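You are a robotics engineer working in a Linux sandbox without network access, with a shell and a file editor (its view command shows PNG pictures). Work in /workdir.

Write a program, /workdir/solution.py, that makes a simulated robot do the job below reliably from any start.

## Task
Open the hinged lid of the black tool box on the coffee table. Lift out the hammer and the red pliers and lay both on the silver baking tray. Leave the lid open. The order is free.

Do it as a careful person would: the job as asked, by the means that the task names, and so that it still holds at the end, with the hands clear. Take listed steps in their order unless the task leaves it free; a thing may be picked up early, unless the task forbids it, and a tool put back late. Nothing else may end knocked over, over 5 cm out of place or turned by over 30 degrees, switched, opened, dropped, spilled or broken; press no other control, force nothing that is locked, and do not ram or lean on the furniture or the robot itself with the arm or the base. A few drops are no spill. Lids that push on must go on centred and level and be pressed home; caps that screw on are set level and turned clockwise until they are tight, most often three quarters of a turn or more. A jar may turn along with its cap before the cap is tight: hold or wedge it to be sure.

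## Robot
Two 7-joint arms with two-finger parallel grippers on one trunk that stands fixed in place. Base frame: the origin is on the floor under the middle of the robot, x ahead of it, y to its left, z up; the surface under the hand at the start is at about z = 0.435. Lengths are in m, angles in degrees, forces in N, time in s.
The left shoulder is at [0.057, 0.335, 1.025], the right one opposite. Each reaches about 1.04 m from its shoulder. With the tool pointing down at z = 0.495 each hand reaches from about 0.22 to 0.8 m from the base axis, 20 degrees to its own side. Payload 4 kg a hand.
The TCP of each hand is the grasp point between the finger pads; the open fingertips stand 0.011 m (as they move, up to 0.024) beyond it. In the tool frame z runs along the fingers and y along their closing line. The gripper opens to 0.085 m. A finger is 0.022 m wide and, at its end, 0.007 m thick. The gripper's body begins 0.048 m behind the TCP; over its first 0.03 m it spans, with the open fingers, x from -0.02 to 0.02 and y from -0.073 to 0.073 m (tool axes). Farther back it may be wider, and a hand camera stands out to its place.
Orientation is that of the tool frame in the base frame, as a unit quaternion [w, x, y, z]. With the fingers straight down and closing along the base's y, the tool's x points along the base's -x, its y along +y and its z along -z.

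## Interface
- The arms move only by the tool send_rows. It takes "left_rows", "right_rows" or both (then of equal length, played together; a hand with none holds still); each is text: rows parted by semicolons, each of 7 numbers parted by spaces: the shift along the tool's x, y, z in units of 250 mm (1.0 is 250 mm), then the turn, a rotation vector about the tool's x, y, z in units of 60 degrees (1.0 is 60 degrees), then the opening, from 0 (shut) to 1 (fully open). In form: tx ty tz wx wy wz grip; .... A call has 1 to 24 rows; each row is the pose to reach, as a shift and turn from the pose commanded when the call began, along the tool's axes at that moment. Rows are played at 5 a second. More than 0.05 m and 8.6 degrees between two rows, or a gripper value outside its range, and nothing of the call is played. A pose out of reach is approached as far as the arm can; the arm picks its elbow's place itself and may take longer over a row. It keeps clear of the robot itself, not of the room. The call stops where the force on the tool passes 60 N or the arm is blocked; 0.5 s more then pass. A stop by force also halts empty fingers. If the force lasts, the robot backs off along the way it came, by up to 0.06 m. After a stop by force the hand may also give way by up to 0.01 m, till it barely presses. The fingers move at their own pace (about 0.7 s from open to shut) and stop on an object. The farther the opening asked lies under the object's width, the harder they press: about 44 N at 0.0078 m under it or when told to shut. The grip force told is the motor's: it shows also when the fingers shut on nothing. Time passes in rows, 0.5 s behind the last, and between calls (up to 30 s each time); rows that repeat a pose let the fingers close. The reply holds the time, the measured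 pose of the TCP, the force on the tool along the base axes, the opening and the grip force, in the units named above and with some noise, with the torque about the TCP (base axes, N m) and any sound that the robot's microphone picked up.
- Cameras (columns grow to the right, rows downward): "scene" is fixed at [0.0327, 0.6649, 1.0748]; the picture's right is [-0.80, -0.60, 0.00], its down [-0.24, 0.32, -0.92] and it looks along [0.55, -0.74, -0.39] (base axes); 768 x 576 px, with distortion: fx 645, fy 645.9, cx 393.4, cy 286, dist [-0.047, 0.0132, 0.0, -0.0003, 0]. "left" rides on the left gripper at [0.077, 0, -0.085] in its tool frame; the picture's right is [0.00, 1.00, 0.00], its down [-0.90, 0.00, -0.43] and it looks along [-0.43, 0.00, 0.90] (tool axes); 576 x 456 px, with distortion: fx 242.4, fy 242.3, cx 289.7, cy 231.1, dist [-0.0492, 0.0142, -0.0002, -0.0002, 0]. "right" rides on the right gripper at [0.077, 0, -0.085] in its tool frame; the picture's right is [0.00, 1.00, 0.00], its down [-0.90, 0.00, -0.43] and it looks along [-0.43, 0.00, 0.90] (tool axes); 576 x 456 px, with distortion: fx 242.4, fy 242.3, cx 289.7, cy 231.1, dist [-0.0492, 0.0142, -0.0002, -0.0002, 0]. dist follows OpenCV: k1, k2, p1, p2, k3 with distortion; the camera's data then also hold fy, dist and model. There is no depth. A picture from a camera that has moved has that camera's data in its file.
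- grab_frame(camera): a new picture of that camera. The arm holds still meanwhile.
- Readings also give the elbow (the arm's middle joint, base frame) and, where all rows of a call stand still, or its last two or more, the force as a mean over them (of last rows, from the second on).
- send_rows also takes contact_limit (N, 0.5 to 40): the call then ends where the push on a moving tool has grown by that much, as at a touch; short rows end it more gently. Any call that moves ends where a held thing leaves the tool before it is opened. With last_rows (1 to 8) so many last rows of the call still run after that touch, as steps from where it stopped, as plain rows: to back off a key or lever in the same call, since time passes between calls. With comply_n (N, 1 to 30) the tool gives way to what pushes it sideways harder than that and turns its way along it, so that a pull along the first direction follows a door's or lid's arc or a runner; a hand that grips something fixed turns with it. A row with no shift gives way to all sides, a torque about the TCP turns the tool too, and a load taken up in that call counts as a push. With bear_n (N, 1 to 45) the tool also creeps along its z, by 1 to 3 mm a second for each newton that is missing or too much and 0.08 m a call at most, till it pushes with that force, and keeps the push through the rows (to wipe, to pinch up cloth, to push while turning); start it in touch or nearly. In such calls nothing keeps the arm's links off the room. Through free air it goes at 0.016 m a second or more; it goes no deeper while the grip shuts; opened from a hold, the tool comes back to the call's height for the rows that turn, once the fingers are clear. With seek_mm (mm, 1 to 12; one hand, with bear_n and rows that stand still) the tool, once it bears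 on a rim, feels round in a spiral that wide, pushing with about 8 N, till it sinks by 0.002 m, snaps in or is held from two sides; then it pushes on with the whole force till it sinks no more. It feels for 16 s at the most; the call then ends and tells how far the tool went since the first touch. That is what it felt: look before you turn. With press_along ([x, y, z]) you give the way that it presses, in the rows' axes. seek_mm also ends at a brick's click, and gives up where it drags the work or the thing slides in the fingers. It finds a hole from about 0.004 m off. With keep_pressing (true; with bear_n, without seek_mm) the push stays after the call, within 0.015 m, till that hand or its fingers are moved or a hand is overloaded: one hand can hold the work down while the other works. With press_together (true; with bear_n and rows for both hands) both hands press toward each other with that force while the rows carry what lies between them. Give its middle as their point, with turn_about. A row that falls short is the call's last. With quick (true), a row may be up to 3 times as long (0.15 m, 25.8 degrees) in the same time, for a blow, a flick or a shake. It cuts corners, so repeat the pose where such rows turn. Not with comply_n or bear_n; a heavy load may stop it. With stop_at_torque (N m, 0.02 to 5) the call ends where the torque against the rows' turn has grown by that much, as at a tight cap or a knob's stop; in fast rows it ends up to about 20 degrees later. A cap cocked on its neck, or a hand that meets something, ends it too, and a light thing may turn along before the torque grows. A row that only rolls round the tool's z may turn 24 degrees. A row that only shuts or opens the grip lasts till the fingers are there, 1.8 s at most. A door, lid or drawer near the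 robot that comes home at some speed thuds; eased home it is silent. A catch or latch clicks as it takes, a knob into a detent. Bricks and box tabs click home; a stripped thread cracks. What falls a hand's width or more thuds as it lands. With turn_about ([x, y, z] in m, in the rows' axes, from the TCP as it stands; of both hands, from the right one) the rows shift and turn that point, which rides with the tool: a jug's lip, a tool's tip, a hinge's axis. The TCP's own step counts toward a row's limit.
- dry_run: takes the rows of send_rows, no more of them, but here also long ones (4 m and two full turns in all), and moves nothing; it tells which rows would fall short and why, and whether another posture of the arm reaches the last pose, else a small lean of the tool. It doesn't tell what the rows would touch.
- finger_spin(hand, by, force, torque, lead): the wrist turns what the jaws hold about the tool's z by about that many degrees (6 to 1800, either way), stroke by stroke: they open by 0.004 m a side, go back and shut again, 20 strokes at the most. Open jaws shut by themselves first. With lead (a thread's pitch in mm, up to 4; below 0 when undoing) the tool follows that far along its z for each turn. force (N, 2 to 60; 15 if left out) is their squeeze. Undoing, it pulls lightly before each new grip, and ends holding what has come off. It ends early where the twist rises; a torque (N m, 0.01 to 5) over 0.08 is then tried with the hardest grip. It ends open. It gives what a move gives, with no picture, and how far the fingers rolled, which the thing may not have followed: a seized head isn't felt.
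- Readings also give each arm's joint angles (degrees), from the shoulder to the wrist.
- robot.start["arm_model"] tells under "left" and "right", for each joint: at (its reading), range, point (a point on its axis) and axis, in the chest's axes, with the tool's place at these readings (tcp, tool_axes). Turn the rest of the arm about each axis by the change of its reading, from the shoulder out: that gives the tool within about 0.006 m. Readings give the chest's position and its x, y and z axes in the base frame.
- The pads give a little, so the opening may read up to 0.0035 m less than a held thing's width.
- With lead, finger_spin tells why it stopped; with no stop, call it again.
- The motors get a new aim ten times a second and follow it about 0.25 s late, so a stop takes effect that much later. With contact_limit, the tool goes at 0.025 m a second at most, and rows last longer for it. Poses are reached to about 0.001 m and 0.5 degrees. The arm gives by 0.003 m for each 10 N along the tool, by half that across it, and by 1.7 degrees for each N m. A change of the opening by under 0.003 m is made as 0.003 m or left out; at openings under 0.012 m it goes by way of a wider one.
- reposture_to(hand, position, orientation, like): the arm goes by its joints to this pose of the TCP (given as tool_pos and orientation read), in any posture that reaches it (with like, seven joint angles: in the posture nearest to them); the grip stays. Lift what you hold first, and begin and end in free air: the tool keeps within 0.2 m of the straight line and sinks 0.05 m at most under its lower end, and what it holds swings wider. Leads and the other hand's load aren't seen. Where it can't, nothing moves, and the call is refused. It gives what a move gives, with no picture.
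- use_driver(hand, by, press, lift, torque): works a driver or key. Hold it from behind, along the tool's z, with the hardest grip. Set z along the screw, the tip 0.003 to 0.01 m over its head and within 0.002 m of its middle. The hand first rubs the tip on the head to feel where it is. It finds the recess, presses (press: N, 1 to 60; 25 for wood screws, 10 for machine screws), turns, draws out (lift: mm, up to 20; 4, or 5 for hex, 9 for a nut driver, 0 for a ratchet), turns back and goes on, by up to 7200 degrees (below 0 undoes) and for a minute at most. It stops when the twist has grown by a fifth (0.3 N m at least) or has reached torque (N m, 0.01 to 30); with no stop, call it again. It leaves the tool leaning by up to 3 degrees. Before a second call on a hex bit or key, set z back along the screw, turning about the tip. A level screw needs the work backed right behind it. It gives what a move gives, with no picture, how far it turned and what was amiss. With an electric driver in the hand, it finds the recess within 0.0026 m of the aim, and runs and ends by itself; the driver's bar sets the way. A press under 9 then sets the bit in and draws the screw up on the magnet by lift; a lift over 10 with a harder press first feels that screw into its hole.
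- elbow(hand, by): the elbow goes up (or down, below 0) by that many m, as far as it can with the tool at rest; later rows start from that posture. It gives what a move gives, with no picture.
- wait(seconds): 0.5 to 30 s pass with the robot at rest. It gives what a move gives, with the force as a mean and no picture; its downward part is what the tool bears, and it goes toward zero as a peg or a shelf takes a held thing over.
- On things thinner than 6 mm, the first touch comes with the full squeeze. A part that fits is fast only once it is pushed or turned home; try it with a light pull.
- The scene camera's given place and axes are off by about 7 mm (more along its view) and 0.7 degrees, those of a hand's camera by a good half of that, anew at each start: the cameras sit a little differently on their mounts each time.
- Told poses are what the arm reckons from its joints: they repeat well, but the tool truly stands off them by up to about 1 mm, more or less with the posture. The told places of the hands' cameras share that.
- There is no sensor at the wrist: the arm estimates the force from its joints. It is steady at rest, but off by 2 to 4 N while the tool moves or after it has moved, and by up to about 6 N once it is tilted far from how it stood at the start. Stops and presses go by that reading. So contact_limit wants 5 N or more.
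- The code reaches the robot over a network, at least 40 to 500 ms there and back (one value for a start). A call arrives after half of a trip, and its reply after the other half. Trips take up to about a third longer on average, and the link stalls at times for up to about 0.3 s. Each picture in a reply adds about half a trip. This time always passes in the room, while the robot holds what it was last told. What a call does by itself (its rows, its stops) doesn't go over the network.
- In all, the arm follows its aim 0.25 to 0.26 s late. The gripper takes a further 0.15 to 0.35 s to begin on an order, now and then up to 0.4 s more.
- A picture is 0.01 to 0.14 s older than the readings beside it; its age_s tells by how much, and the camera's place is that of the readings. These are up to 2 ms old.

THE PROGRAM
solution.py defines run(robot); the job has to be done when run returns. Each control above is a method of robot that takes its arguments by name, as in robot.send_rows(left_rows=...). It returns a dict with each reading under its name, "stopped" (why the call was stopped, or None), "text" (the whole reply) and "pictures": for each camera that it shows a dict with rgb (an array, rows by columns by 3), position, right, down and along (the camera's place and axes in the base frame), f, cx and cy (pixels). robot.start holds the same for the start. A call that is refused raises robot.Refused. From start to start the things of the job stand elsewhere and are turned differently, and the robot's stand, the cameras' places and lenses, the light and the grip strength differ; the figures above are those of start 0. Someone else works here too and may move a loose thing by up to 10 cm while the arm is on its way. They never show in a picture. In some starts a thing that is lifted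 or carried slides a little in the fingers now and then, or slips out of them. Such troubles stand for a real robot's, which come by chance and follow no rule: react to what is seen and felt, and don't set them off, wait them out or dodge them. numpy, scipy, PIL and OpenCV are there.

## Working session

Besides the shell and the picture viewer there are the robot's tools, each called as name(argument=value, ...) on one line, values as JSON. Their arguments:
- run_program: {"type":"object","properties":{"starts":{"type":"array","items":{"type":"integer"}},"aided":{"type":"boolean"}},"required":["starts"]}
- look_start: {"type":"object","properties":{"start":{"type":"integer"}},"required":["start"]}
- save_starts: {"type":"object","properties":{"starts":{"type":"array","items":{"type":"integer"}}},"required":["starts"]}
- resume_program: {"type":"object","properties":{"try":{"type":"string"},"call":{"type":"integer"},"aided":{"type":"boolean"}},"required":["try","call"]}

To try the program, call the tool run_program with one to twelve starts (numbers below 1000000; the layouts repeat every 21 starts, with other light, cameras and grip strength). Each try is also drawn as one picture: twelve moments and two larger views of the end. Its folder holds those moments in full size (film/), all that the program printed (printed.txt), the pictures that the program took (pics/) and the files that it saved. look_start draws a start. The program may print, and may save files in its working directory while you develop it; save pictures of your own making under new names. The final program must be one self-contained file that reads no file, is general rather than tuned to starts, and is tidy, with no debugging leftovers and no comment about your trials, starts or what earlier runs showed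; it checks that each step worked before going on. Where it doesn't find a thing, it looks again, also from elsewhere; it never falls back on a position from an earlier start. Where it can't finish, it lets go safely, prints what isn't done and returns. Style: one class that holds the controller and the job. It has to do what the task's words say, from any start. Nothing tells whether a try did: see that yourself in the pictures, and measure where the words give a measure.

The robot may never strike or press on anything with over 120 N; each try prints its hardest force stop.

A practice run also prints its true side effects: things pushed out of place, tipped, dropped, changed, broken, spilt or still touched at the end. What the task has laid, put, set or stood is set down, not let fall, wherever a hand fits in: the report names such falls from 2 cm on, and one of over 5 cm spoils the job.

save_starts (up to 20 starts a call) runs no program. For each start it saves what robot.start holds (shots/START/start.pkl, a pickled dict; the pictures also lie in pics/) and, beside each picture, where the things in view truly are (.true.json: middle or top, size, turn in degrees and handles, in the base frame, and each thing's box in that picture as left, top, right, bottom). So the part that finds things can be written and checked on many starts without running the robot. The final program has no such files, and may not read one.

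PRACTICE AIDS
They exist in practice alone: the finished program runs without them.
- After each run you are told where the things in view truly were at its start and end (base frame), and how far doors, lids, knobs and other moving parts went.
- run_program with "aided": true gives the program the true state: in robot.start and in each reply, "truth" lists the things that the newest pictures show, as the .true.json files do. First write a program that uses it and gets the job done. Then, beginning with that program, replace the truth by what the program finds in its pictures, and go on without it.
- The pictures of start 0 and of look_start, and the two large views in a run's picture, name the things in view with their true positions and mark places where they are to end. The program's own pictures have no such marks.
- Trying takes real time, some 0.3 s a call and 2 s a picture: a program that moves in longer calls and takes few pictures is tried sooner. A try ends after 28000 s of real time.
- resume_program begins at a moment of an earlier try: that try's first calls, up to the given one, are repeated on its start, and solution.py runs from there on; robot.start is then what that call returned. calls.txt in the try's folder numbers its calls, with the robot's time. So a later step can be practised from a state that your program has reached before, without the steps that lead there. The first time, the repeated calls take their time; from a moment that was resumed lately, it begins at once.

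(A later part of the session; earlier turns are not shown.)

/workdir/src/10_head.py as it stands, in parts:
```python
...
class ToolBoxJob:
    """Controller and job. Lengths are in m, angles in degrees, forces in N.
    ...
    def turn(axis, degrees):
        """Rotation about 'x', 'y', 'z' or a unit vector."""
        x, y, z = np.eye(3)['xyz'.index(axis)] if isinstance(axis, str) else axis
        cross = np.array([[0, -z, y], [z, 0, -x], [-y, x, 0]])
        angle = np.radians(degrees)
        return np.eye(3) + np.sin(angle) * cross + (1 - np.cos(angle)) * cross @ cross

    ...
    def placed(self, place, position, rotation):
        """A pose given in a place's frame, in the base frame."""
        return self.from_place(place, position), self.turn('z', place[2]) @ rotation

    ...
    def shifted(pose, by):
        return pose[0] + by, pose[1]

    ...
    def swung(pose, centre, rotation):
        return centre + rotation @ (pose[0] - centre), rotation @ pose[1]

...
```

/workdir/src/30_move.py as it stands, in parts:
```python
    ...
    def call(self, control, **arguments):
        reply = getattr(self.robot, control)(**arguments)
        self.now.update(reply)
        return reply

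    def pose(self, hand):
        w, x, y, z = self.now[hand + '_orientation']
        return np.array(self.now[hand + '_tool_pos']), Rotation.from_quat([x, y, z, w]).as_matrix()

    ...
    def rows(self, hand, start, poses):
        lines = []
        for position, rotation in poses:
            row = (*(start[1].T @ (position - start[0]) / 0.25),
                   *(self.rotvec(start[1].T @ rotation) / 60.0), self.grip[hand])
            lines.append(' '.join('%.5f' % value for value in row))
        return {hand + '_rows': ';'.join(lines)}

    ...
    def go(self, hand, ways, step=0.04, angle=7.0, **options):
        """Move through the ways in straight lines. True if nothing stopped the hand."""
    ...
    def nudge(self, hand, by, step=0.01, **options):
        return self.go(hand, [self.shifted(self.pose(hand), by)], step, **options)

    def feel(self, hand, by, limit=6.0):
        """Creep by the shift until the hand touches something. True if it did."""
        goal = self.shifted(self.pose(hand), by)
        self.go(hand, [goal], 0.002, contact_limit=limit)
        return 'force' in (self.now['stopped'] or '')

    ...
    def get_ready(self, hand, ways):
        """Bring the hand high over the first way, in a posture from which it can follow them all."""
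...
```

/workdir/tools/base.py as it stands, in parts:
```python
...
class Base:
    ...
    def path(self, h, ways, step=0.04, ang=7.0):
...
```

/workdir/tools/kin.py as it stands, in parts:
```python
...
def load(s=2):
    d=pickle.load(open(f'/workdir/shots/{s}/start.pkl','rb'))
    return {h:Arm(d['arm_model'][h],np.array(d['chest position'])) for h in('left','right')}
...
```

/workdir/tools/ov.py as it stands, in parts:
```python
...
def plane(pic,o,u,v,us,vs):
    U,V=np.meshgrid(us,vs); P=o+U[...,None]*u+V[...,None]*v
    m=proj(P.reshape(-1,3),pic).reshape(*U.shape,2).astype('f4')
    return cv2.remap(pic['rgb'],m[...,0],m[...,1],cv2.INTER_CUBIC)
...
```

```bash
cd /workdir && ls runs runs/014* && cat runs/014_start4/printed.txt | tail -60; cat tools/ov.py tools/mont.py
```

```text
runs:
003_start2
004_start2
005_start2
006_start0
006_start1
006_start10
006_start13
006_start4
006_start7
007_start13
007_start4
008_start13
008_start4
009_start15
010_start12
011_start12
012_start104
012_start21
012_start31
012_start41
012_start42
012_start52
012_start62
012_start63
012_start73
012_start83
012_start84
012_start94
013_start31
013_start4
014_start31
014_start4

runs/014_start31:
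calls.txt
film
film.png
pics
printed.txt
solution.py

runs/014_start4:
calls.txt
film
film.png
pics
printed.txt
solution.py
True
 3.5 [0.6038, -0.0994, 0.8701] F [1.9, 0.1, 0.4] q [-11.8, 50.3, -31.6, 82.0, -15.0, 47.8, 91.3] None
True
 9.8 [0.6047, -0.0588, 0.5476] F [1.7, -0.4, -0.4] q [-5.9, 86.9, -30.2, 71.9, -11.2, 24.3, 103.8] stopped in row 14 (right hand): the force on the tool changed by as much as was asked; the commanded pose now lies on the row's line, as far along as the tool got
True
 24.4 [0.6343, 0.2225, 0.8703] F [0.2, -0.5, -1.2] q [-30.6, 63.2, -30.0, 73.9, -35.1, 65.4, 121.1] None
True
 30.9 [0.6353, 0.18, 0.5479] F [0.2, 1.6, -1.1] q [-23.4, 101.0, -28.3, 51.2, -32.5, 57.4, 136.1] stopped in row 15 (left hand): the force on the tool changed by as much as was asked; the commanded pose now lies on the row's line, as far along as the tool got
A [-104.1  102.4  551.9] B [-12.2 105.6 552.1] [0.2, 1.6, -1.1] [-0.12, -0.01, 0.0] (-0.0, [0.694, 0.06, 0.496], 180.0)
A [-103.5   91.9  551.1] B [-11.6  93.5 551.2] [-3.4, 19.9, -0.5] [-0.41, 0.25, -0.88] (-0.0, [0.697, 0.051, 0.496], -180.0)
A [-104.5   91.1  550.6] B [-12.6  92.8 554. ] [-4.0, 17.4, -1.9] [-0.22, 0.11, -0.78] (-0.0, [0.698, 0.05, 0.496], -180.0)
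stopped in row 3 (left hand): the held thing left the tool; the commanded pose is now the measured one
['stopped in row 3 (left hand): the held thing left the tool; the commanded pose is now the measured one']
A [-103.8   91.8  551.1] B [-12.1  93.1 557.6] [0.1, 2.7, -1.6] [-0.17, 0.05, -0.15] (-0.0, [0.698, 0.05, 0.496], 180.0)
A [-104.    92.2  549.1] B [-12.5  94.1 558.5] [1.7, 4.3, -4.4] [-0.09, 0.18, -0.13] (-0.0, [0.698, 0.05, 0.496], 180.0)
A [-104.2   92.4  547.2] B [-12.9  94.5 558.9] [3.2, 2.5, -9.2] [0.02, 0.34, 0.09] (0.1, [0.698, 0.05, 0.496], 180.0)
A [-105.4   92.4  545.1] B [-14.5  94.6 559.4] [2.8, 1.3, -10.4] [0.36, 0.42, 0.22] (0.1, [0.697, 0.05, 0.496], -180.0)
A [-105.7   91.9  544.5] B [-15.3  93.9 561.5] [3.7, 1.3, -13.3] [0.19, 0.46, 0.12] (0.1, [0.696, 0.05, 0.497], -180.0)
A [-105.8   91.6  544. ] B [-16.   93.7 564.1] [3.6, 0.7, -14.1] [0.24, 0.45, -0.11] (0.1, [0.696, 0.05, 0.498], -179.0)
(-0.0, [0.696, 0.052, 0.496], -180.0)
import sys; sys.path.insert(0,'tools')
from kin import *
import cv2
def proj(P,pic):
    C=(np.atleast_2d(P)-pic['position'])@np.array([pic['right'],pic['down'],pic['along']]).T
    x,y=C[:,0]/C[:,2],C[:,1]/C[:,2]; k1,k2,p1,p2,k3=pic['dist']; r=x*x+y*y; s=1+k1*r+k2*r*r+k3*r**3
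    return np.c_[pic['f']*(x*s+2*p1*x*y+p2*(r+2*x*x))+pic['cx'],pic['fy']*(y*s+p1*(r+2*y*y)+2*p2*x*y)+pic['cy']]
def plane(pic,o,u,v,us,vs):
    U,V=np.meshgrid(us,vs); P=o+U[...,None]*u+V[...,None]*v
    m=proj(P.reshape(-1,3),pic).reshape(*U.shape,2).astype('f4')
    return cv2.remap(pic['rgb'],m[...,0],m[...,1],cv2.INTER_CUBIC)
if __name__=='__main__':
    tiles=[]
    for s in range(40):
        d=pickle.load(open(f'shots/{s}/start.pkl','rb')); pic=d['pictures']['scene']
        for h in ('left','right'):
            p=np.array(d[h+'_tool_pos']); v=p+[0,0,0.1]-pic['position']; n=np.linalg.norm(v); v/=n
            uv=proj(p+[0,0,0.22],pic)[0]
            if 0<uv[1]<576 and 50<uv[0]<720 and abs(v[2])<0.45:
                for ax,k in ((1,'xz'),(0,'yz')):
                    if abs(v[ax])>0.9: tiles.append((k,-abs(v[ax]),s,h,p,pic))
    out=[]
    for k in('xz','yz'):
        for t in sorted([t for t in tiles if t[0]==k],key=lambda t:t[1])[:2]:
            _,sc,s,h,p,pic=t; print(k,sc,s,h)
            u=np.array([-1.,0,0]) if k=='xz' else np.array([0,1.,0])
            im=plane(pic,p,u,np.array([0,0,1.]),np.arange(-.12,.14,.0005),np.arange(.30,-.03,-.0005))
            im=(255*(im/255)**0.6).astype('uint8')
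            for i in range(0,im.shape[1],40): cv2.line(im,(i,0),(i,im.shape[0]),(255,0,0) if i==240 else (0,200,0),1); cv2.putText(im,str(i//2-120),(i+1,12),0,0.35,(255,0,0))
            for j in range(0,im.shape[0],40): cv2.line(im,(0,j),(im.shape[1],j),(0,200,0),1); cv2.putText(im,str(300-j//2),(1,j-2),0,0.35,(255,0,0))
            out.append(im)
    cv2.imwrite('out/a.jpg',np.hstack(out)[...,::-1])
import sys
from PIL import Image, ImageDraw
out=sys.argv[1]; cols=int(sys.argv[2]); w=int(sys.argv[3]); fs=sys.argv[4:]
h=int(w*0.79)
W=Image.new('RGB',(cols*w,((len(fs)+cols-1)//cols)*h))
for i,f in enumerate(fs):
    im=Image.open(f).convert('RGB'); s=min(w/im.width,h/im.height); im=im.resize((int(im.width*s),int(im.height*s)),Image.LANCZOS)
    ImageDraw.Draw(im).text((4,4),'/'.join(f.split('/')[-3:]),fill=(255,255,0))
    W.paste(im,((i%cols)*w,(i//cols)*h))
W.save(out,quality=92)
```

View /workdir/runs/014_start4/film.png

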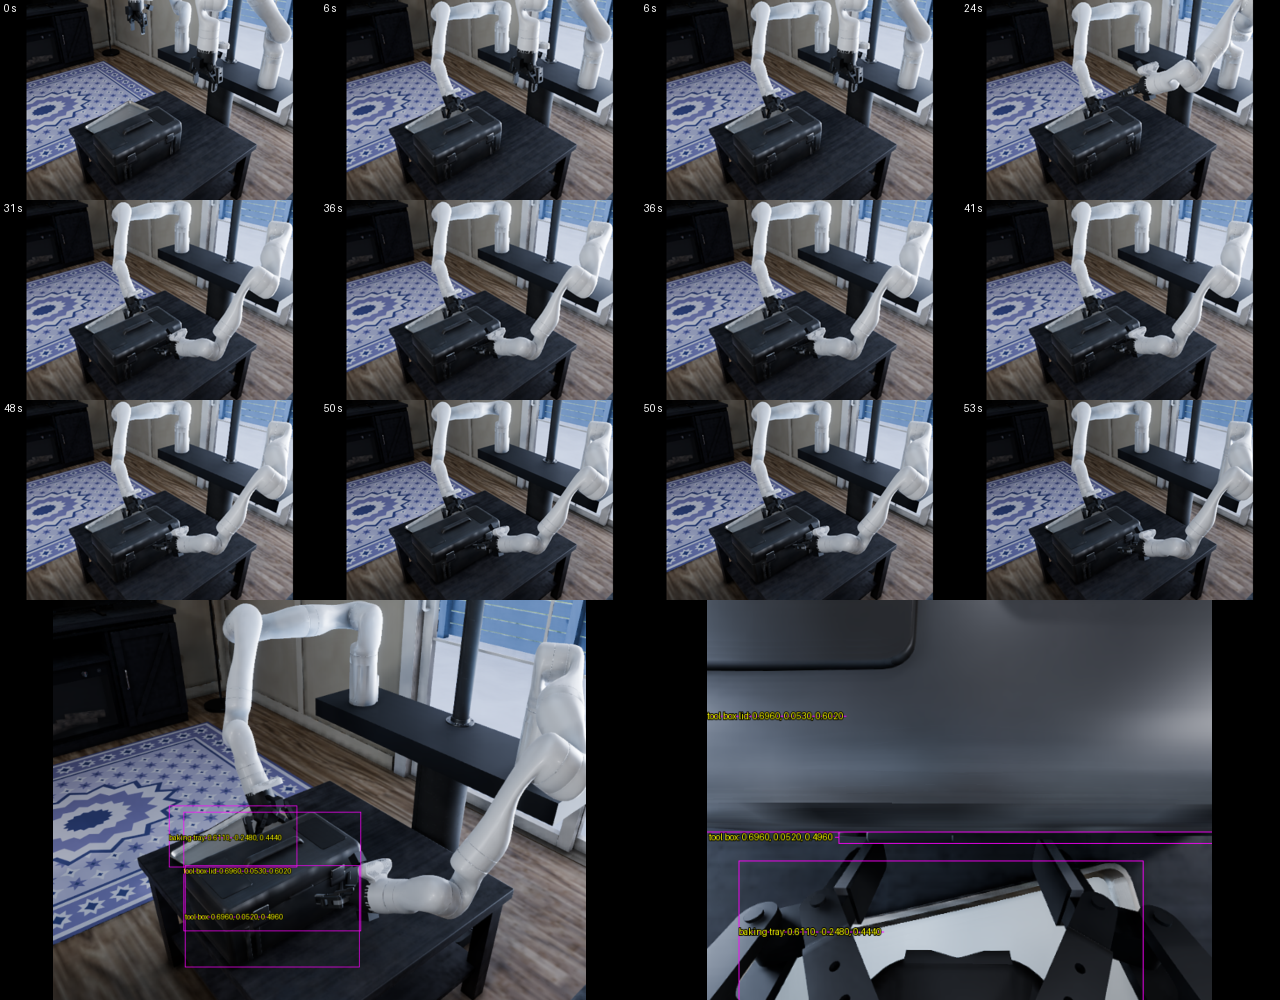

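View /workdir/start0/pics/000_scene.png

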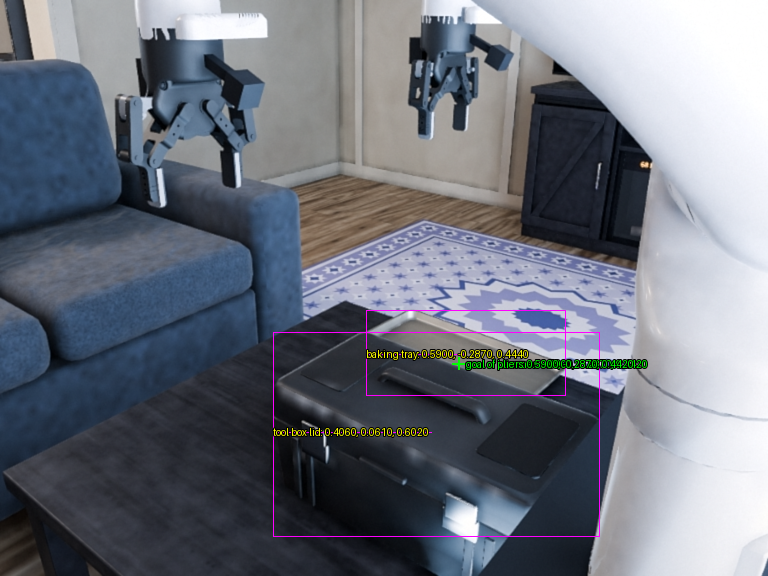

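```bash
cd /workdir && cat > tools/d2.py <<'EOF'


def run(robot):
    b = ToolBoxJob(robot)
    def truth(cam='left'):
        b.call('grab_frame',camera=cam); return {t['name']:t for t in b.now['truth']}
    def st():
        T=truth(); return T['tool box lid']['now'],T['tool box']['centre'],T['tool box']['yaw']
    def show(h,tag=''):
        n=b.now; print(tag,n['clock'],n[h+'_tool_pos'],'F',n[h+'_force'],'q',n[h+'_joint angles'],n['stopped'])
    lid=[t for t in robot.start['truth'] if 'lid' in t['name']][0]
    b.box=np.array([*lid['centre'][:2],0.0]); c=b.box*[1,1,0]
    A=np.array([0.011,0.046,0.011])
    R=b.turn('x',35)@b.DOWN@b.turn('z',90)
    back=b.placed(b.box,np.array([-0.09,-0.125,0.545])-R@(A*[1,0,1]),R)
    print(b.get_ready('right',[b.shifted(back,[0,-0.02,0.08]),back])); show('right')
    b.go('right',[b.shifted(back,[0,-0.02,0.08]),back]); print(b.feel('right',[0,0.04,0],5)); show('right')
    h='left'
    R=b.turn('z',3)@b.turn('x',-60)@b.DOWN@b.turn('z',-90)
    front=b.placed(b.box,np.array([-0.105,0.125,0.552])-R@A,R)
    print(b.get_ready(h,[b.shifted(front,[0,0.02,0.08]),front,b.shifted(front,[0,-0.03,0])])); show(h)
    b.go(h,[b.shifted(front,[0,0.02,0.08]),front]); print(b.feel(h,[0,-0.04,0],6)); show(h)
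    def log():
        ex=[l for l in b.now['text'].split('\n') if not l.startswith(('left','right','chest','clock'))]
        p,R=b.pose(h)
        print(b.now['clock'],'A',((p+R@A-c)*1000).round(1),'B',((p+R@(A*[1,-1,1])-c)*1000).round(1),b.now['left_force'],b.now['left_ft_torque'],b.now['right_force'],ex,st())
    log()
    def press(ways,**k):
        start=b.pose(h)
        b.call('send_rows',**b.rows(h,start,ways),bear_n=22,press_along=(start[1].T@[0,-1,0]).tolist(),keep_pressing=True,**k)
    press([b.pose(h)]*5); log()
    for i in range(5):
        p,R=b.pose(h)
        press([(p,R)]*3+[b.swung((p,R),p+R@A,b.turn('y',-a)) for a in np.arange(1,5)])
        log()
    b.call('grab_frame',camera='scene')
    b.nudge(h,[0,0.04,0],0.004); print(st())
EOF
cat src/10_head.py src/20_arm.py src/30_move.py tools/d2.py > solution.py
```

```text
(no output)
```

run_program(starts=[4,31], aided=true)

```text
start 4: the program ran to its end; ended at 49 s after 24 calls; force stops 0; side effects: tool box is still touched; picture: runs/015_start4/film.png
truly, at the start (base frame, m): tool box lid middle [0.694, 0.061, 0.602], turned to -0.0 degrees (shut 0.0, open 105.0); baking tray middle [0.611, -0.248, 0.444], turned -167.0 degrees
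truly, at the end (base frame, m): tool box lid middle [0.697, 0.054, 0.606], turned to 2.4 degrees (shut 0.0, open 105.0); hammer middle [0.697, 0.029, 0.455], turned 180.0 degrees; baking tray middle [0.611, -0.248, 0.444], turned -167.0 degrees; tool box middle [0.697, 0.054, 0.496], turned 180.0 degrees
truly, parts that move: tool box lid turns from 0 (shut) to 105 (open) degrees: -0 at the start, -0 to 5.3 on the way, 2.4 at the end
True
 3.5 [0.6039, -0.0994, 0.87] F [2.0, -0.4, 0.4] q [-11.5, 50.2, -31.3, 81.8, -14.9, 48.0, 90.8] None
True
 9.8 [0.6066, -0.0588, 0.5479] F [0.9, 0.5, -0.1] q [-6.1, 87.0, -30.6, 71.8, -10.6, 24.1, 103.6] stopped in row 13 (right hand): the force on the tool changed by as much as was asked; the commanded pose now lies on the row's line, as far along as the tool got
True
 24.4 [0.6337, 0.2231, 0.8704] F [0.9, -1.3, -1.1] q [-31.3, 62.9, -30.4, 75.4, -35.9, 63.9, 121.6] None
True
 31.2 [0.6349, 0.1803, 0.5474] F [0.9, -0.3, -2.6] q [-23.8, 100.6, -28.4, 52.8, -33.1, 55.7, 136.4] stopped in row 16 (left hand): the force on the tool changed by as much as was asked; the commanded pose now lies on the row's line, as far along as the tool got
31.2 A [-104.3  102.   551.4] B [-12.4 106.6 551.4] [0.9, -0.3, -2.6] [-0.24, 0.05, -0.05] [0.4, -0.6, -0.2] ["stopped in row 16 (left hand): the force on the tool changed by as much as was asked; the commanded pose now lies on the row's line, as far along as the tool got"] (-0.0, [0.694, 0.059, 0.496], -180.0)
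33.1 A [-103.8   95.5  551.1] B [-11.8  98.6 551.3] [-1.8, 16.8, -1.9] [-0.35, 0.24, -0.98] [1.5, -8.1, 1.1] [] (-0.0, [0.696, 0.054, 0.496], -180.0)
35.5 A [-103.6   89.3  550.4] B [-11.9  92.8 556.9] [-1.5, 20.3, -3.7] [-0.21, -0.02, -1.06] [2.4, -14.7, 1.9] [] (-0.0, [0.698, 0.049, 0.496], -180.0)
37.9 A [-103.1   88.8  548.9] B [-11.7  92.7 559.4] [0.7, 21.5, -3.8] [-0.12, 0.89, -0.9] [1.6, -15.8, 1.8] [] (0.1, [0.699, 0.048, 0.496], 180.0)
40.3 A [-101.5   88.2  547.9] B [-11.7  91.6 567.6] [-0.2, 21.2, -3.7] [-0.06, -0.16, -1.05] [1.1, -16.5, 2.0] [] (2.4, [0.699, 0.047, 0.496], 180.0)
42.7 A [-101.4   87.8  547.6] B [-13.   91.2 572.8] [-0.7, 22.1, -8.1] [0.03, 0.13, -1.0] [1.4, -16.8, 1.8] [] (3.8, [0.699, 0.047, 0.496], 180.0)
45.1 A [-101.    87.9  547.6] B [-14.6  91.5 579.1] [-0.7, 21.1, -8.8] [0.04, -0.11, -0.81] [1.4, -16.6, 1.6] [] (5.3, [0.699, 0.047, 0.496], 180.0)
(2.4, [0.697, 0.054, 0.496], 180.0)

start 31: the program ran to its end; ended at 54 s after 24 calls; force stops 0; side effects: tool box is still touched; picture: runs/015_start31/film.png
truly, at the start (base frame, m): tool box lid middle [0.433, 0.061, 0.602], turned to -0.0 degrees (shut 0.0, open 105.0); baking tray middle [0.421, -0.227, 0.444], turned -1.0 degrees
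truly, at the end (base frame, m): tool box lid middle [0.436, 0.055, 0.606], turned to 2.4 degrees (shut 0.0, open 105.0); baking tray middle [0.421, -0.227, 0.444], turned -1.0 degrees; tool box middle [0.436, 0.055, 0.496], turned 179.0 degrees
truly, parts that move: tool box lid turns from 0 (shut) to 105 (open) degrees: -0 at the start, -0 to 4.4 on the way, 2.4 at the end
True
 10.8 [0.3432, -0.0995, 0.8704] F [-1.3, -1.0, 0.5] q [-11.7, 26.1, -28.5, 133.0, 122.5, -26.2, -50.3] None
True
 17.4 [0.3418, -0.059, 0.5473] F [-2.0, -3.4, 0.5] q [-25.7, 104.6, -50.6, 120.1, 143.2, 33.7, -29.6] stopped in row 13 (right hand): the force on the tool changed by as much as was asked; the commanded pose now lies on the row's line, as far along as the tool got
True
 27.9 [0.3736, 0.2233, 0.8701] F [0.4, 0.2, 0.3] q [-48.2, 46.9, -27.5, 126.5, 131.3, -48.9, -23.5] None
True
 34.7 [0.3723, 0.1808, 0.548] F [-1.4, 0.6, -0.1] q [-44.4, 98.8, -24.3, 104.4, 128.3, -26.6, 2.8] stopped in row 15 (left hand): the force on the tool changed by as much as was asked; the commanded pose now lies on the row's line, as far along as the tool got
34.7 A [-105.9  102.6  552.1] B [-14. 107. 552.] [-1.4, 0.6, -0.1] [0.09, -0.02, 0.1] [-1.7, -3.2, 0.8] ['head pan, tilt: [13.9, 68.8]', "stopped in row 15 (left hand): the force on the tool changed by as much as was asked; the commanded pose now lies on the row's line, as far along as the tool got"] (-0.0, [0.433, 0.06, 0.496], 180.0)
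36.8 A [-107.1   96.   551.3] B [-15.1  98.9 551. ] [-4.1, 18.8, 2.0] [-0.2, 0.26, -0.9] [-3.0, -11.4, 2.6] ['head pan, tilt: [13.9, 68.8]'] (-0.0, [0.435, 0.055, 0.496], -180.0)
39.4 A [-106.4   94.   550.5] B [-14.6  96.7 556.5] [-3.1, 20.2, 0.3] [-0.06, 0.2, -1.02] [-3.4, -14.1, 3.8] ['head pan, tilt: [13.9, 68.8]'] (-0.0, [0.436, 0.053, 0.496], 180.0)
42.0 A [-104.8   92.5  548.5] B [-13.5  95.9 559.1] [-1.6, 18.2, -2.4] [-0.1, 0.78, -0.66] [-4.0, -16.4, 4.0] ['head pan, tilt: [13.9, 68.8]'] (0.1, [0.437, 0.052, 0.496], 180.0)
44.5 A [-103.3   91.7  544.6] B [-12.8  95.9 560.9] [0.5, 19.6, -6.5] [-0.01, 0.83, -0.47] [-4.8, -18.5, 4.2] ['head pan, tilt: [13.9, 68.8]'] (0.6, [0.437, 0.051, 0.496], 179.0)
47.1 A [-103.    91.5  544.5] B [-14.5  94.9 569.6] [0.0, 21.8, -7.6] [0.11, -0.03, -0.88] [-4.9, -19.0, 4.3] ['head pan, tilt: [13.9, 68.8]'] (2.9, [0.437, 0.05, 0.496], 180.0)
49.6 A [-102.8   91.3  544.2] B [-16.3  94.6 575.4] [0.4, 22.9, -6.5] [0.1, 0.03, -0.98] [-4.8, -19.0, 4.1] ['head pan, tilt: [13.9, 68.8]'] (4.4, [0.437, 0.05, 0.496], 180.0)
(2.4, [0.436, 0.055, 0.496], 179.0)
```

```bash
cd /workdir && ls runs/006_start0/pics runs/005_start2/pics; cat runs/006_start0/solution.py | tail -50; cat tools/kin.py | head -40
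```

```text
runs/005_start2/pics:
000_left.json
000_left.png
000_right.json
000_right.png
000_scene.json
000_scene.png
006_right.json
006_right.png
016_scene.json
016_scene.png
024_scene.json
024_scene.png
030_scene.json
030_scene.png
036_scene.json
036_scene.png
039_scene.json
039_scene.png
041_left.json
041_left.png
044_left.json
044_left.png

runs/006_start0/pics:
000_left.json
000_left.png
000_right.json
000_right.png
000_scene.json
000_scene.png
002_right.json
002_right.png
004_left.json
004_left.png
007_left.json
007_left.png
011_right.json
011_right.png
013_right.json
013_right.png
031_right.json
031_right.png
034_left.json
034_left.png
036_left.json
036_left.png
            if r['stopped']:
                print('stopped:', r['stopped']); break
        return r
    def move(self, h, p, R=None, **kw):
        return self.go(h, [(p, R)], **kw)
    def dry(self, h, ways):
        poses = [(np.array(p, float), R) for p, R in ways]
        return self.robot.dry_run(**{h + '_rows': self.rows(h, poses, [self.grip[h]] * len(poses))})['text']
    def shot(self, cam):
        return self.note(self.robot.grab_frame(camera=cam))['pictures'][cam]
    def show(self, h, tag=''):
        n = self.now
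        print(tag, 't', n['clock'], n[h + '_tool_pos'], 'F', n[h + '_force'], 'T', n[h+'_ft_torque'], 'gap', n[h + '_finger_gap'], n[h + '_gripper_force'], 'q', n[h + '_joint angles'], 'el', n[h+'_elbow'])
def run(robot):
    b = Base(robot)
    lid = [t for t in robot.start['truth'] if 'lid' in t['name']][0]
    c = np.array(lid['centre']); piv=np.array(lid['pivot'])
    # survey pictures
    b.move('right',[0.5,-0.3,0.85],DOWN); b.shot('right')
    b.move('left',[0.55,0.15,0.92],DOWN); b.shot('left')
    b.move('left',[c[0]+0.0,c[1]+0.0,0.78],DOWN); b.shot('left')
    b.move('left',[0.45,0.5,0.95],DOWN)
    h='right'
    R0=turn('y',-25)@DOWN
    b.move(h,[c[0]-0.06,c[1],0.76],turn('y',-10)@DOWN); b.shot(h); print('VIEW',b.now[h+'_tool_pos'],[(t['name'],t['centre']) for t in b.now['truth']])
    lid = [t for t in b.now['truth'] if 'lid' in t['name']][0]
    c = np.array(lid['centre']); piv=np.array(lid['pivot'])
    p0=np.array([c[0]-0.03,c[1],0.642])
    b.move(h, p0+[0,0,0.05], R0, grip=0.6); b.shot(h)
    print('DRY',b.dry(h,[(piv+turn('x',a)@(p0-piv), turn('x',a)@R0) for a in np.linspace(0,105,22)])[:400])
    b.move(h, p0, R0, step=0.01, contact_limit=8)
    b.move(h, p0, R0, grip=0); b.show(h,'shut')
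    def rel(angles,**kw):
        p0,R0=b.pose(h)
        return b.go(h,[(piv+turn('x',a)@(p0-piv), turn('x',a)@R0) for a in angles],**kw)
    p00,R00=b.pose(h)
    log=[]
    for i in range(14):
        rel([0.7]); p,R=b.pose(h); log.append((round((p[2]-p00[2])*1000,1),b.now[h+'_force'][2]))
        if i>2 and b.now[h+'_force'][2]>min(l[1] for l in log)+5: break
    print('CATCH',b.now[h+'_gripper_force'],log)
    p,R=b.pose(h); a=np.degrees(Rot.from_matrix(R@R00.T).as_rotvec()[0])
    for a1 in (35,70,100):
        rel(np.linspace(0,a1-a,12)[1:]); b.show(h,'a=%d'%a1)
        p,R=b.pose(h); a=np.degrees(Rot.from_matrix(R@R00.T).as_rotvec()[0])
    p,R=b.pose(h)
    b.move(h,p,R,grip=0.5); b.move(h,p-0.06*R[:,2],R); b.shot(h)
    b.move('left',[c[0]-0.02,c[1]+0.03,0.80],DOWN); b.shot('left')
    for t in b.now['truth']: print('TRUE',t)
    b.move('left',[c[0]-0.02,c[1]+0.02,0.66],DOWN); b.shot('left')
import numpy as np, pickle
from scipy.spatial.transform import Rotation as Rot
from scipy.optimize import least_squares
class Arm:
    def __init__(s, m, chest):
        s.at=np.array(m['at']); s.lo,s.hi=np.array(m['range']).T
        s.pt=np.array(m['point'])+chest; s.ax=np.array(m['axis']); s.ax/=np.linalg.norm(s.ax,axis=1)[:,None]
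        s.tcp=np.array(m['tcp'])+chest; s.R=np.array(m['tool_axes']).T
    def fk(s,q):
        R=np.eye(3); t=np.zeros(3); P=[];A=[]
        for i in range(7):
            P.append(R@s.pt[i]+t); A.append(R@s.ax[i])
            a=s.ax[i]; th=np.radians(q[i]-s.at[i]); K=np.array([[0,-a[2],a[1]],[a[2],0,-a[0]],[-a[1],a[0],0]])
            Ri=np.eye(3)+np.sin(th)*K+(1-np.cos(th))*K@K
            t=t+R@(s.pt[i]-Ri@s.pt[i]); R=R@Ri
        return R@s.tcp+t,R@s.R,np.array(P),np.array(A)
    def ik(s,p,R,q0,it=60,m=3):
        q=np.array(q0,float)
        for k in range(it):
            pp,RR,P,A=s.fk(q)
            e=np.r_[p-pp,0.3*Rot.from_matrix(R@RR.T).as_rotvec()]
            if np.linalg.norm(e)<3e-4: break
            J=np.vstack([np.cross(A,pp-P).T,0.3*A.T])
            free=np.ones(7)
            for _ in range(3):
                Jf=J*free
                dq=np.degrees(Jf.T@np.linalg.solve(Jf@Jf.T+1e-4*np.eye(6),e))
                bad=((q+dq>s.hi-m)&(dq>0))|((q+dq<s.lo+m)&(dq<0))
                if not bad.any(): break
                free[bad]=0
            dq*=min(1,15/max(1e-9,np.abs(dq).max()))
            q=np.clip(q+dq,s.lo+m,s.hi-m)
        return q,np.linalg.norm(e)
def load(s=2):
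    d=pickle.load(open(f'/workdir/shots/{s}/start.pkl','rb'))
    return {h:Arm(d['arm_model'][h],np.array(d['chest position'])) for h in('left','right')}
DOWN = np.array([[-1., 0, 0], [0, 1, 0], [0, 0, -1]]).T
def turn(axis, deg):
    v = np.zeros(3); v['xyz'.index(axis)] = np.radians(deg)
    return Rot.from_rotvec(v).as_matrix()
```

```bash
cd /workdir && python tools/mont.py out/a.jpg 3 576 runs/006_start0/pics/036_left.png runs/006_start1/pics/036_left.png runs/006_start7/pics/03[5-9]_left.png runs/006_start10/pics/036_left.png runs/006_start0/pics/034_left.png runs/005_start2/pics/044_left.png; grep TRUE runs/006_start0/printed.txt; cat runs/006_start0/pics/036_left.json
```

```text
TRUE {'name': 'tool box lid', 'centre': [0.404, -0.115, 0.652], 'handles': [[0.404, -0.108, 0.764]], 'moves': 'turns', 'axis': [1.0, 0.0, 0.0], 'pivot': [0.404, -0.047, 0.559], 'now': 105.0, 'shut_open': [0.0, 105.0]}
TRUE {'name': 'hammer', 'centre': [0.404, 0.034, 0.455], 'size': [0.31, 0.106, 0.031], 'yaw': 180.0, 'tilt': 0, 'foot_top_z': [0.439, 0.47], 'handles': [[0.474, 0.034, 0.452]]}
TRUE {'name': 'baking tray', 'centre': [0.59, -0.287, 0.444], 'size': [0.39, 0.27, 0.018], 'yaw': -3.0, 'tilt': 0, 'foot_top_z': [0.435, 0.453]}
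TRUE {'name': 'pliers', 'centre': [0.403, 0.127, 0.447], 'size': [0.173, 0.04, 0.016], 'yaw': 180.0, 'tilt': 1, 'foot_top_z': [0.437, 0.456], 'handles': [[0.444, 0.119, 0.446]]}
TRUE {'name': 'tool box', 'centre': [0.404, 0.059, 0.496], 'size': [0.4, 0.208, 0.123], 'yaw': 180.0, 'tilt': 0, 'foot_top_z': [0.435, 0.558]}
{"position": [0.309, 0.0812, 0.7448], "right": [0.0057, 1.0, -0.0017], "down": [0.9015, -0.0045, 0.4327], "along": [0.4327, -0.004, -0.9015], "f": 242.4, "cx": 289.7, "cy": 231.1, "fy": 242.3, "dist": [-0.0492, 0.0142, -0.0002, -0.0002, 0], "model": "radial", "age_s": 0.02}Traceback (most recent call last):
  File "/workdir/tools/mont.py", line 7, in <module>
    im=Image.open(f).convert('RGB'); s=min(w/im.width,h/im.height); im=im.resize((int(im.width*s),int(im.height*s)),Image.LANCZOS)
       ~~~~~~~~~~^^^
    fp = builtins.open(filename, "rb")
FileNotFoundError: [Errno 2] No such file or directory: 'runs/006_start1/pics/036_left.png'
```

View /workdir/out/a.jpg

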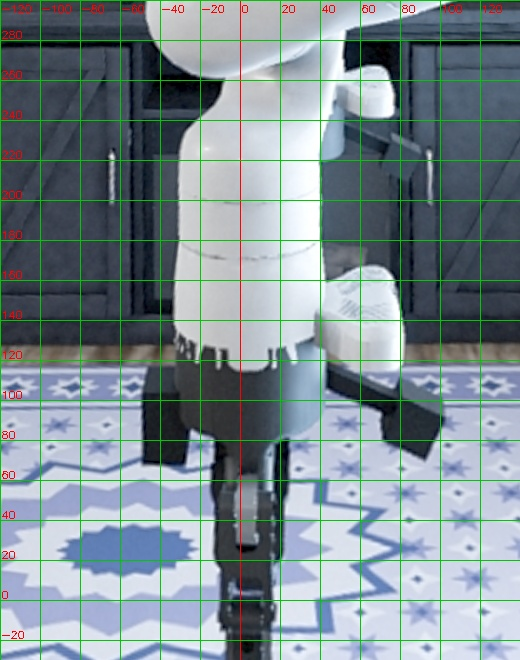

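```bash
cd /workdir && python tools/mont.py out/a.jpg 3 576 $(for s in 0 1 7 10; do ls runs/006_start$s/pics/*_left.png | tail -1; done) runs/006_start0/pics/034_left.png runs/005_start2/pics/044_left.png; grep -h "TRUE.*\(pliers\|hammer\)" runs/006_start*/printed.txt
```

```text
TRUE {'name': 'hammer', 'centre': [0.404, 0.034, 0.455], 'size': [0.31, 0.106, 0.031], 'yaw': 180.0, 'tilt': 0, 'foot_top_z': [0.439, 0.47], 'handles': [[0.474, 0.034, 0.452]]}
TRUE {'name': 'pliers', 'centre': [0.403, 0.127, 0.447], 'size': [0.173, 0.04, 0.016], 'yaw': 180.0, 'tilt': 1, 'foot_top_z': [0.437, 0.456], 'handles': [[0.444, 0.119, 0.446]]}
TRUE {'name': 'hammer', 'centre': [0.572, 0.084, 0.455], 'size': [0.31, 0.106, 0.031], 'yaw': 180.0, 'tilt': 0, 'foot_top_z': [0.439, 0.47], 'handles': [[0.642, 0.083, 0.452]]}
TRUE {'name': 'pliers', 'centre': [0.571, 0.176, 0.447], 'size': [0.173, 0.04, 0.016], 'yaw': 180.0, 'tilt': 1, 'foot_top_z': [0.437, 0.456], 'handles': [[0.612, 0.169, 0.446]]}
TRUE {'name': 'hammer', 'centre': [0.433, 0.034, 0.455], 'size': [0.31, 0.106, 0.031], 'yaw': 180.0, 'tilt': 0, 'foot_top_z': [0.439, 0.47], 'handles': [[0.503, 0.034, 0.452]]}
TRUE {'name': 'pliers', 'centre': [0.433, 0.127, 0.447], 'size': [0.173, 0.04, 0.016], 'yaw': 180.0, 'tilt': 1, 'foot_top_z': [0.437, 0.456], 'handles': [[0.474, 0.119, 0.446]]}
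TRUE {'name': 'hammer', 'centre': [0.571, 0.137, 0.455], 'size': [0.31, 0.106, 0.031], 'yaw': 180.0, 'tilt': 0, 'foot_top_z': [0.439, 0.47], 'handles': [[0.64, 0.136, 0.452]]}
TRUE {'name': 'pliers', 'centre': [0.57, 0.229, 0.447], 'size': [0.173, 0.04, 0.016], 'yaw': 180.0, 'tilt': 1, 'foot_top_z': [0.437, 0.456], 'handles': [[0.61, 0.222, 0.446]]}
```

View /workdir/out/a.jpg

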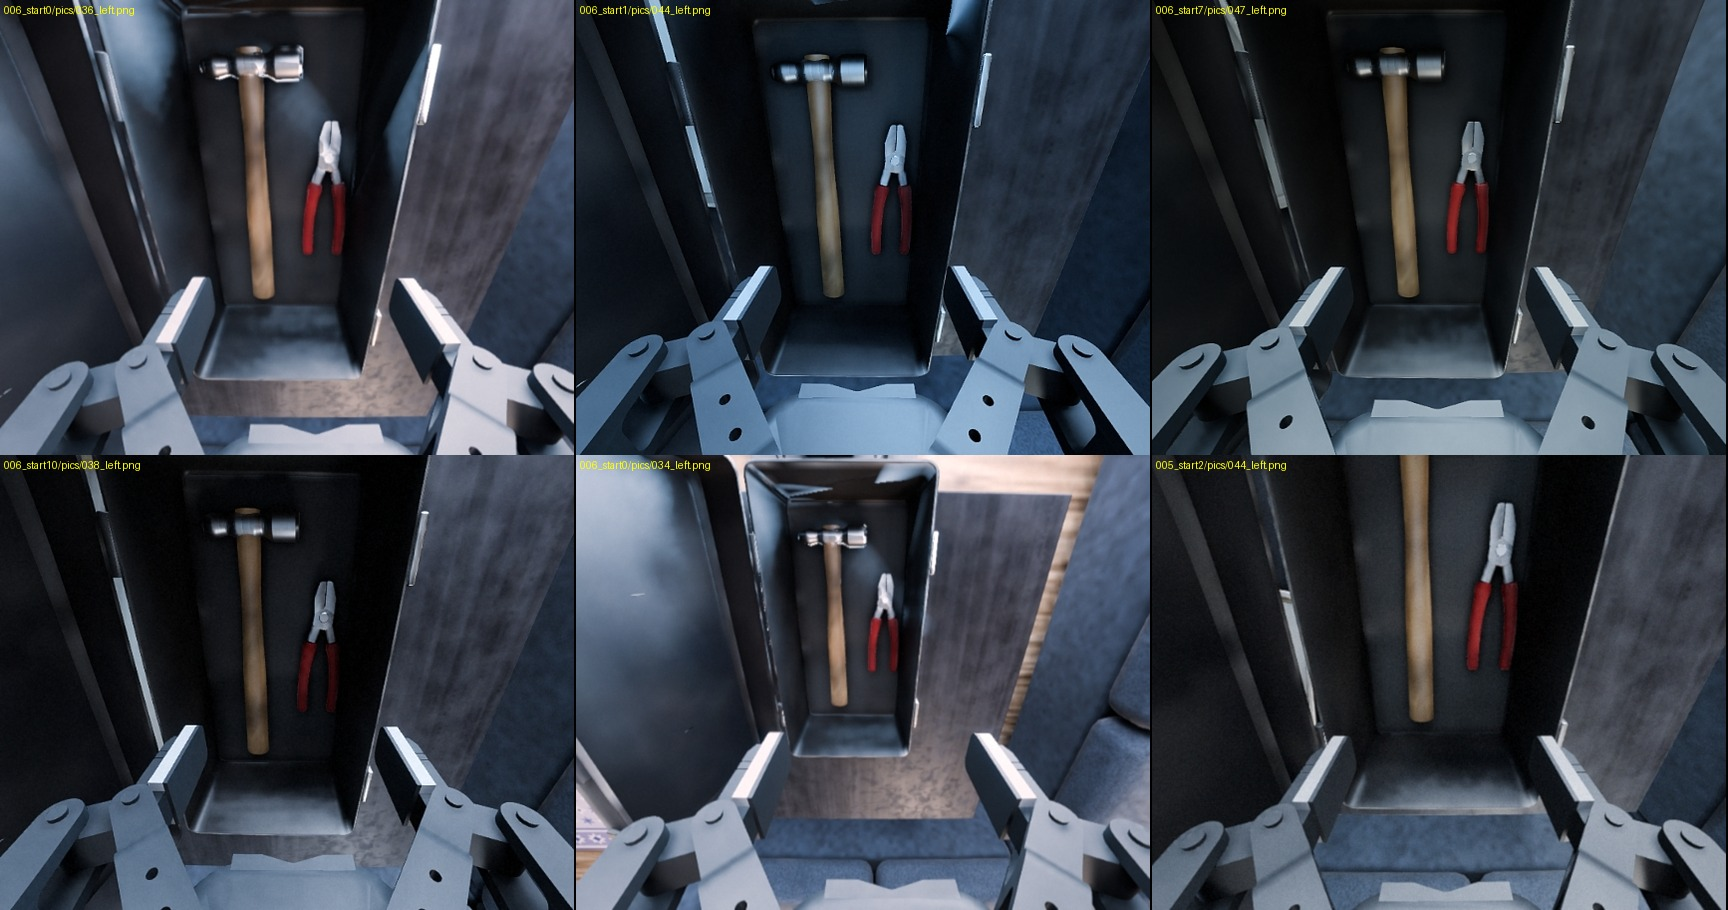

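```bash
cd /workdir && cat > tools/rect.py <<'EOF'
import sys,json; sys.path.insert(0,'tools')
from ov import *
def loadpic(f):
    d=json.load(open(f.replace('.png','.json'))); d={k:(np.array(v) if isinstance(v,list) else v) for k,v in d.items()}
    d['rgb']=cv2.imread(f)[...,::-1].copy(); return d
def grid(pic,c,z,hx,hy,res=0.0005,gamma=0.7):
    im=plane(pic,np.array([c[0],c[1],z]),np.array([1.,0,0]),np.array([0,1.,0]),np.arange(-hx,hx,res),np.arange(hy,-hy,-res))
    im=(255*(im/255)**gamma).astype('uint8'); im=np.ascontiguousarray(im)
    st=int(round(0.02/res))
    ov=im.copy()
    for i in range(0,im.shape[1],st): cv2.line(ov,(i,0),(i,im.shape[0]),(0,200,0),1); cv2.putText(im,str(round((i*res-hx)*1000)),(i+1,12),0,0.35,(255,255,0))
    for j in range(0,im.shape[0],st): cv2.line(ov,(0,j),(im.shape[1],j),(0,200,0),1); cv2.putText(im,str(round((hy-j*res)*1000)),(1,j-2),0,0.35,(255,255,0))
    return cv2.addWeighted(im,0.7,ov,0.3,0)
if __name__=='__main__':
    a=grid(loadpic('runs/006_start0/pics/036_left.png'),(0.404,0.059),0.452,0.22,0.12,0.0004)
    b=grid(loadpic('runs/006_start1/pics/044_left.png'),(0.572,0.109),0.452,0.22,0.12,0.0004)
    cv2.imwrite('out/a.jpg',np.vstack([a,b])[...,::-1])
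EOF
python tools/rect.py
```

```text
(no output)
```

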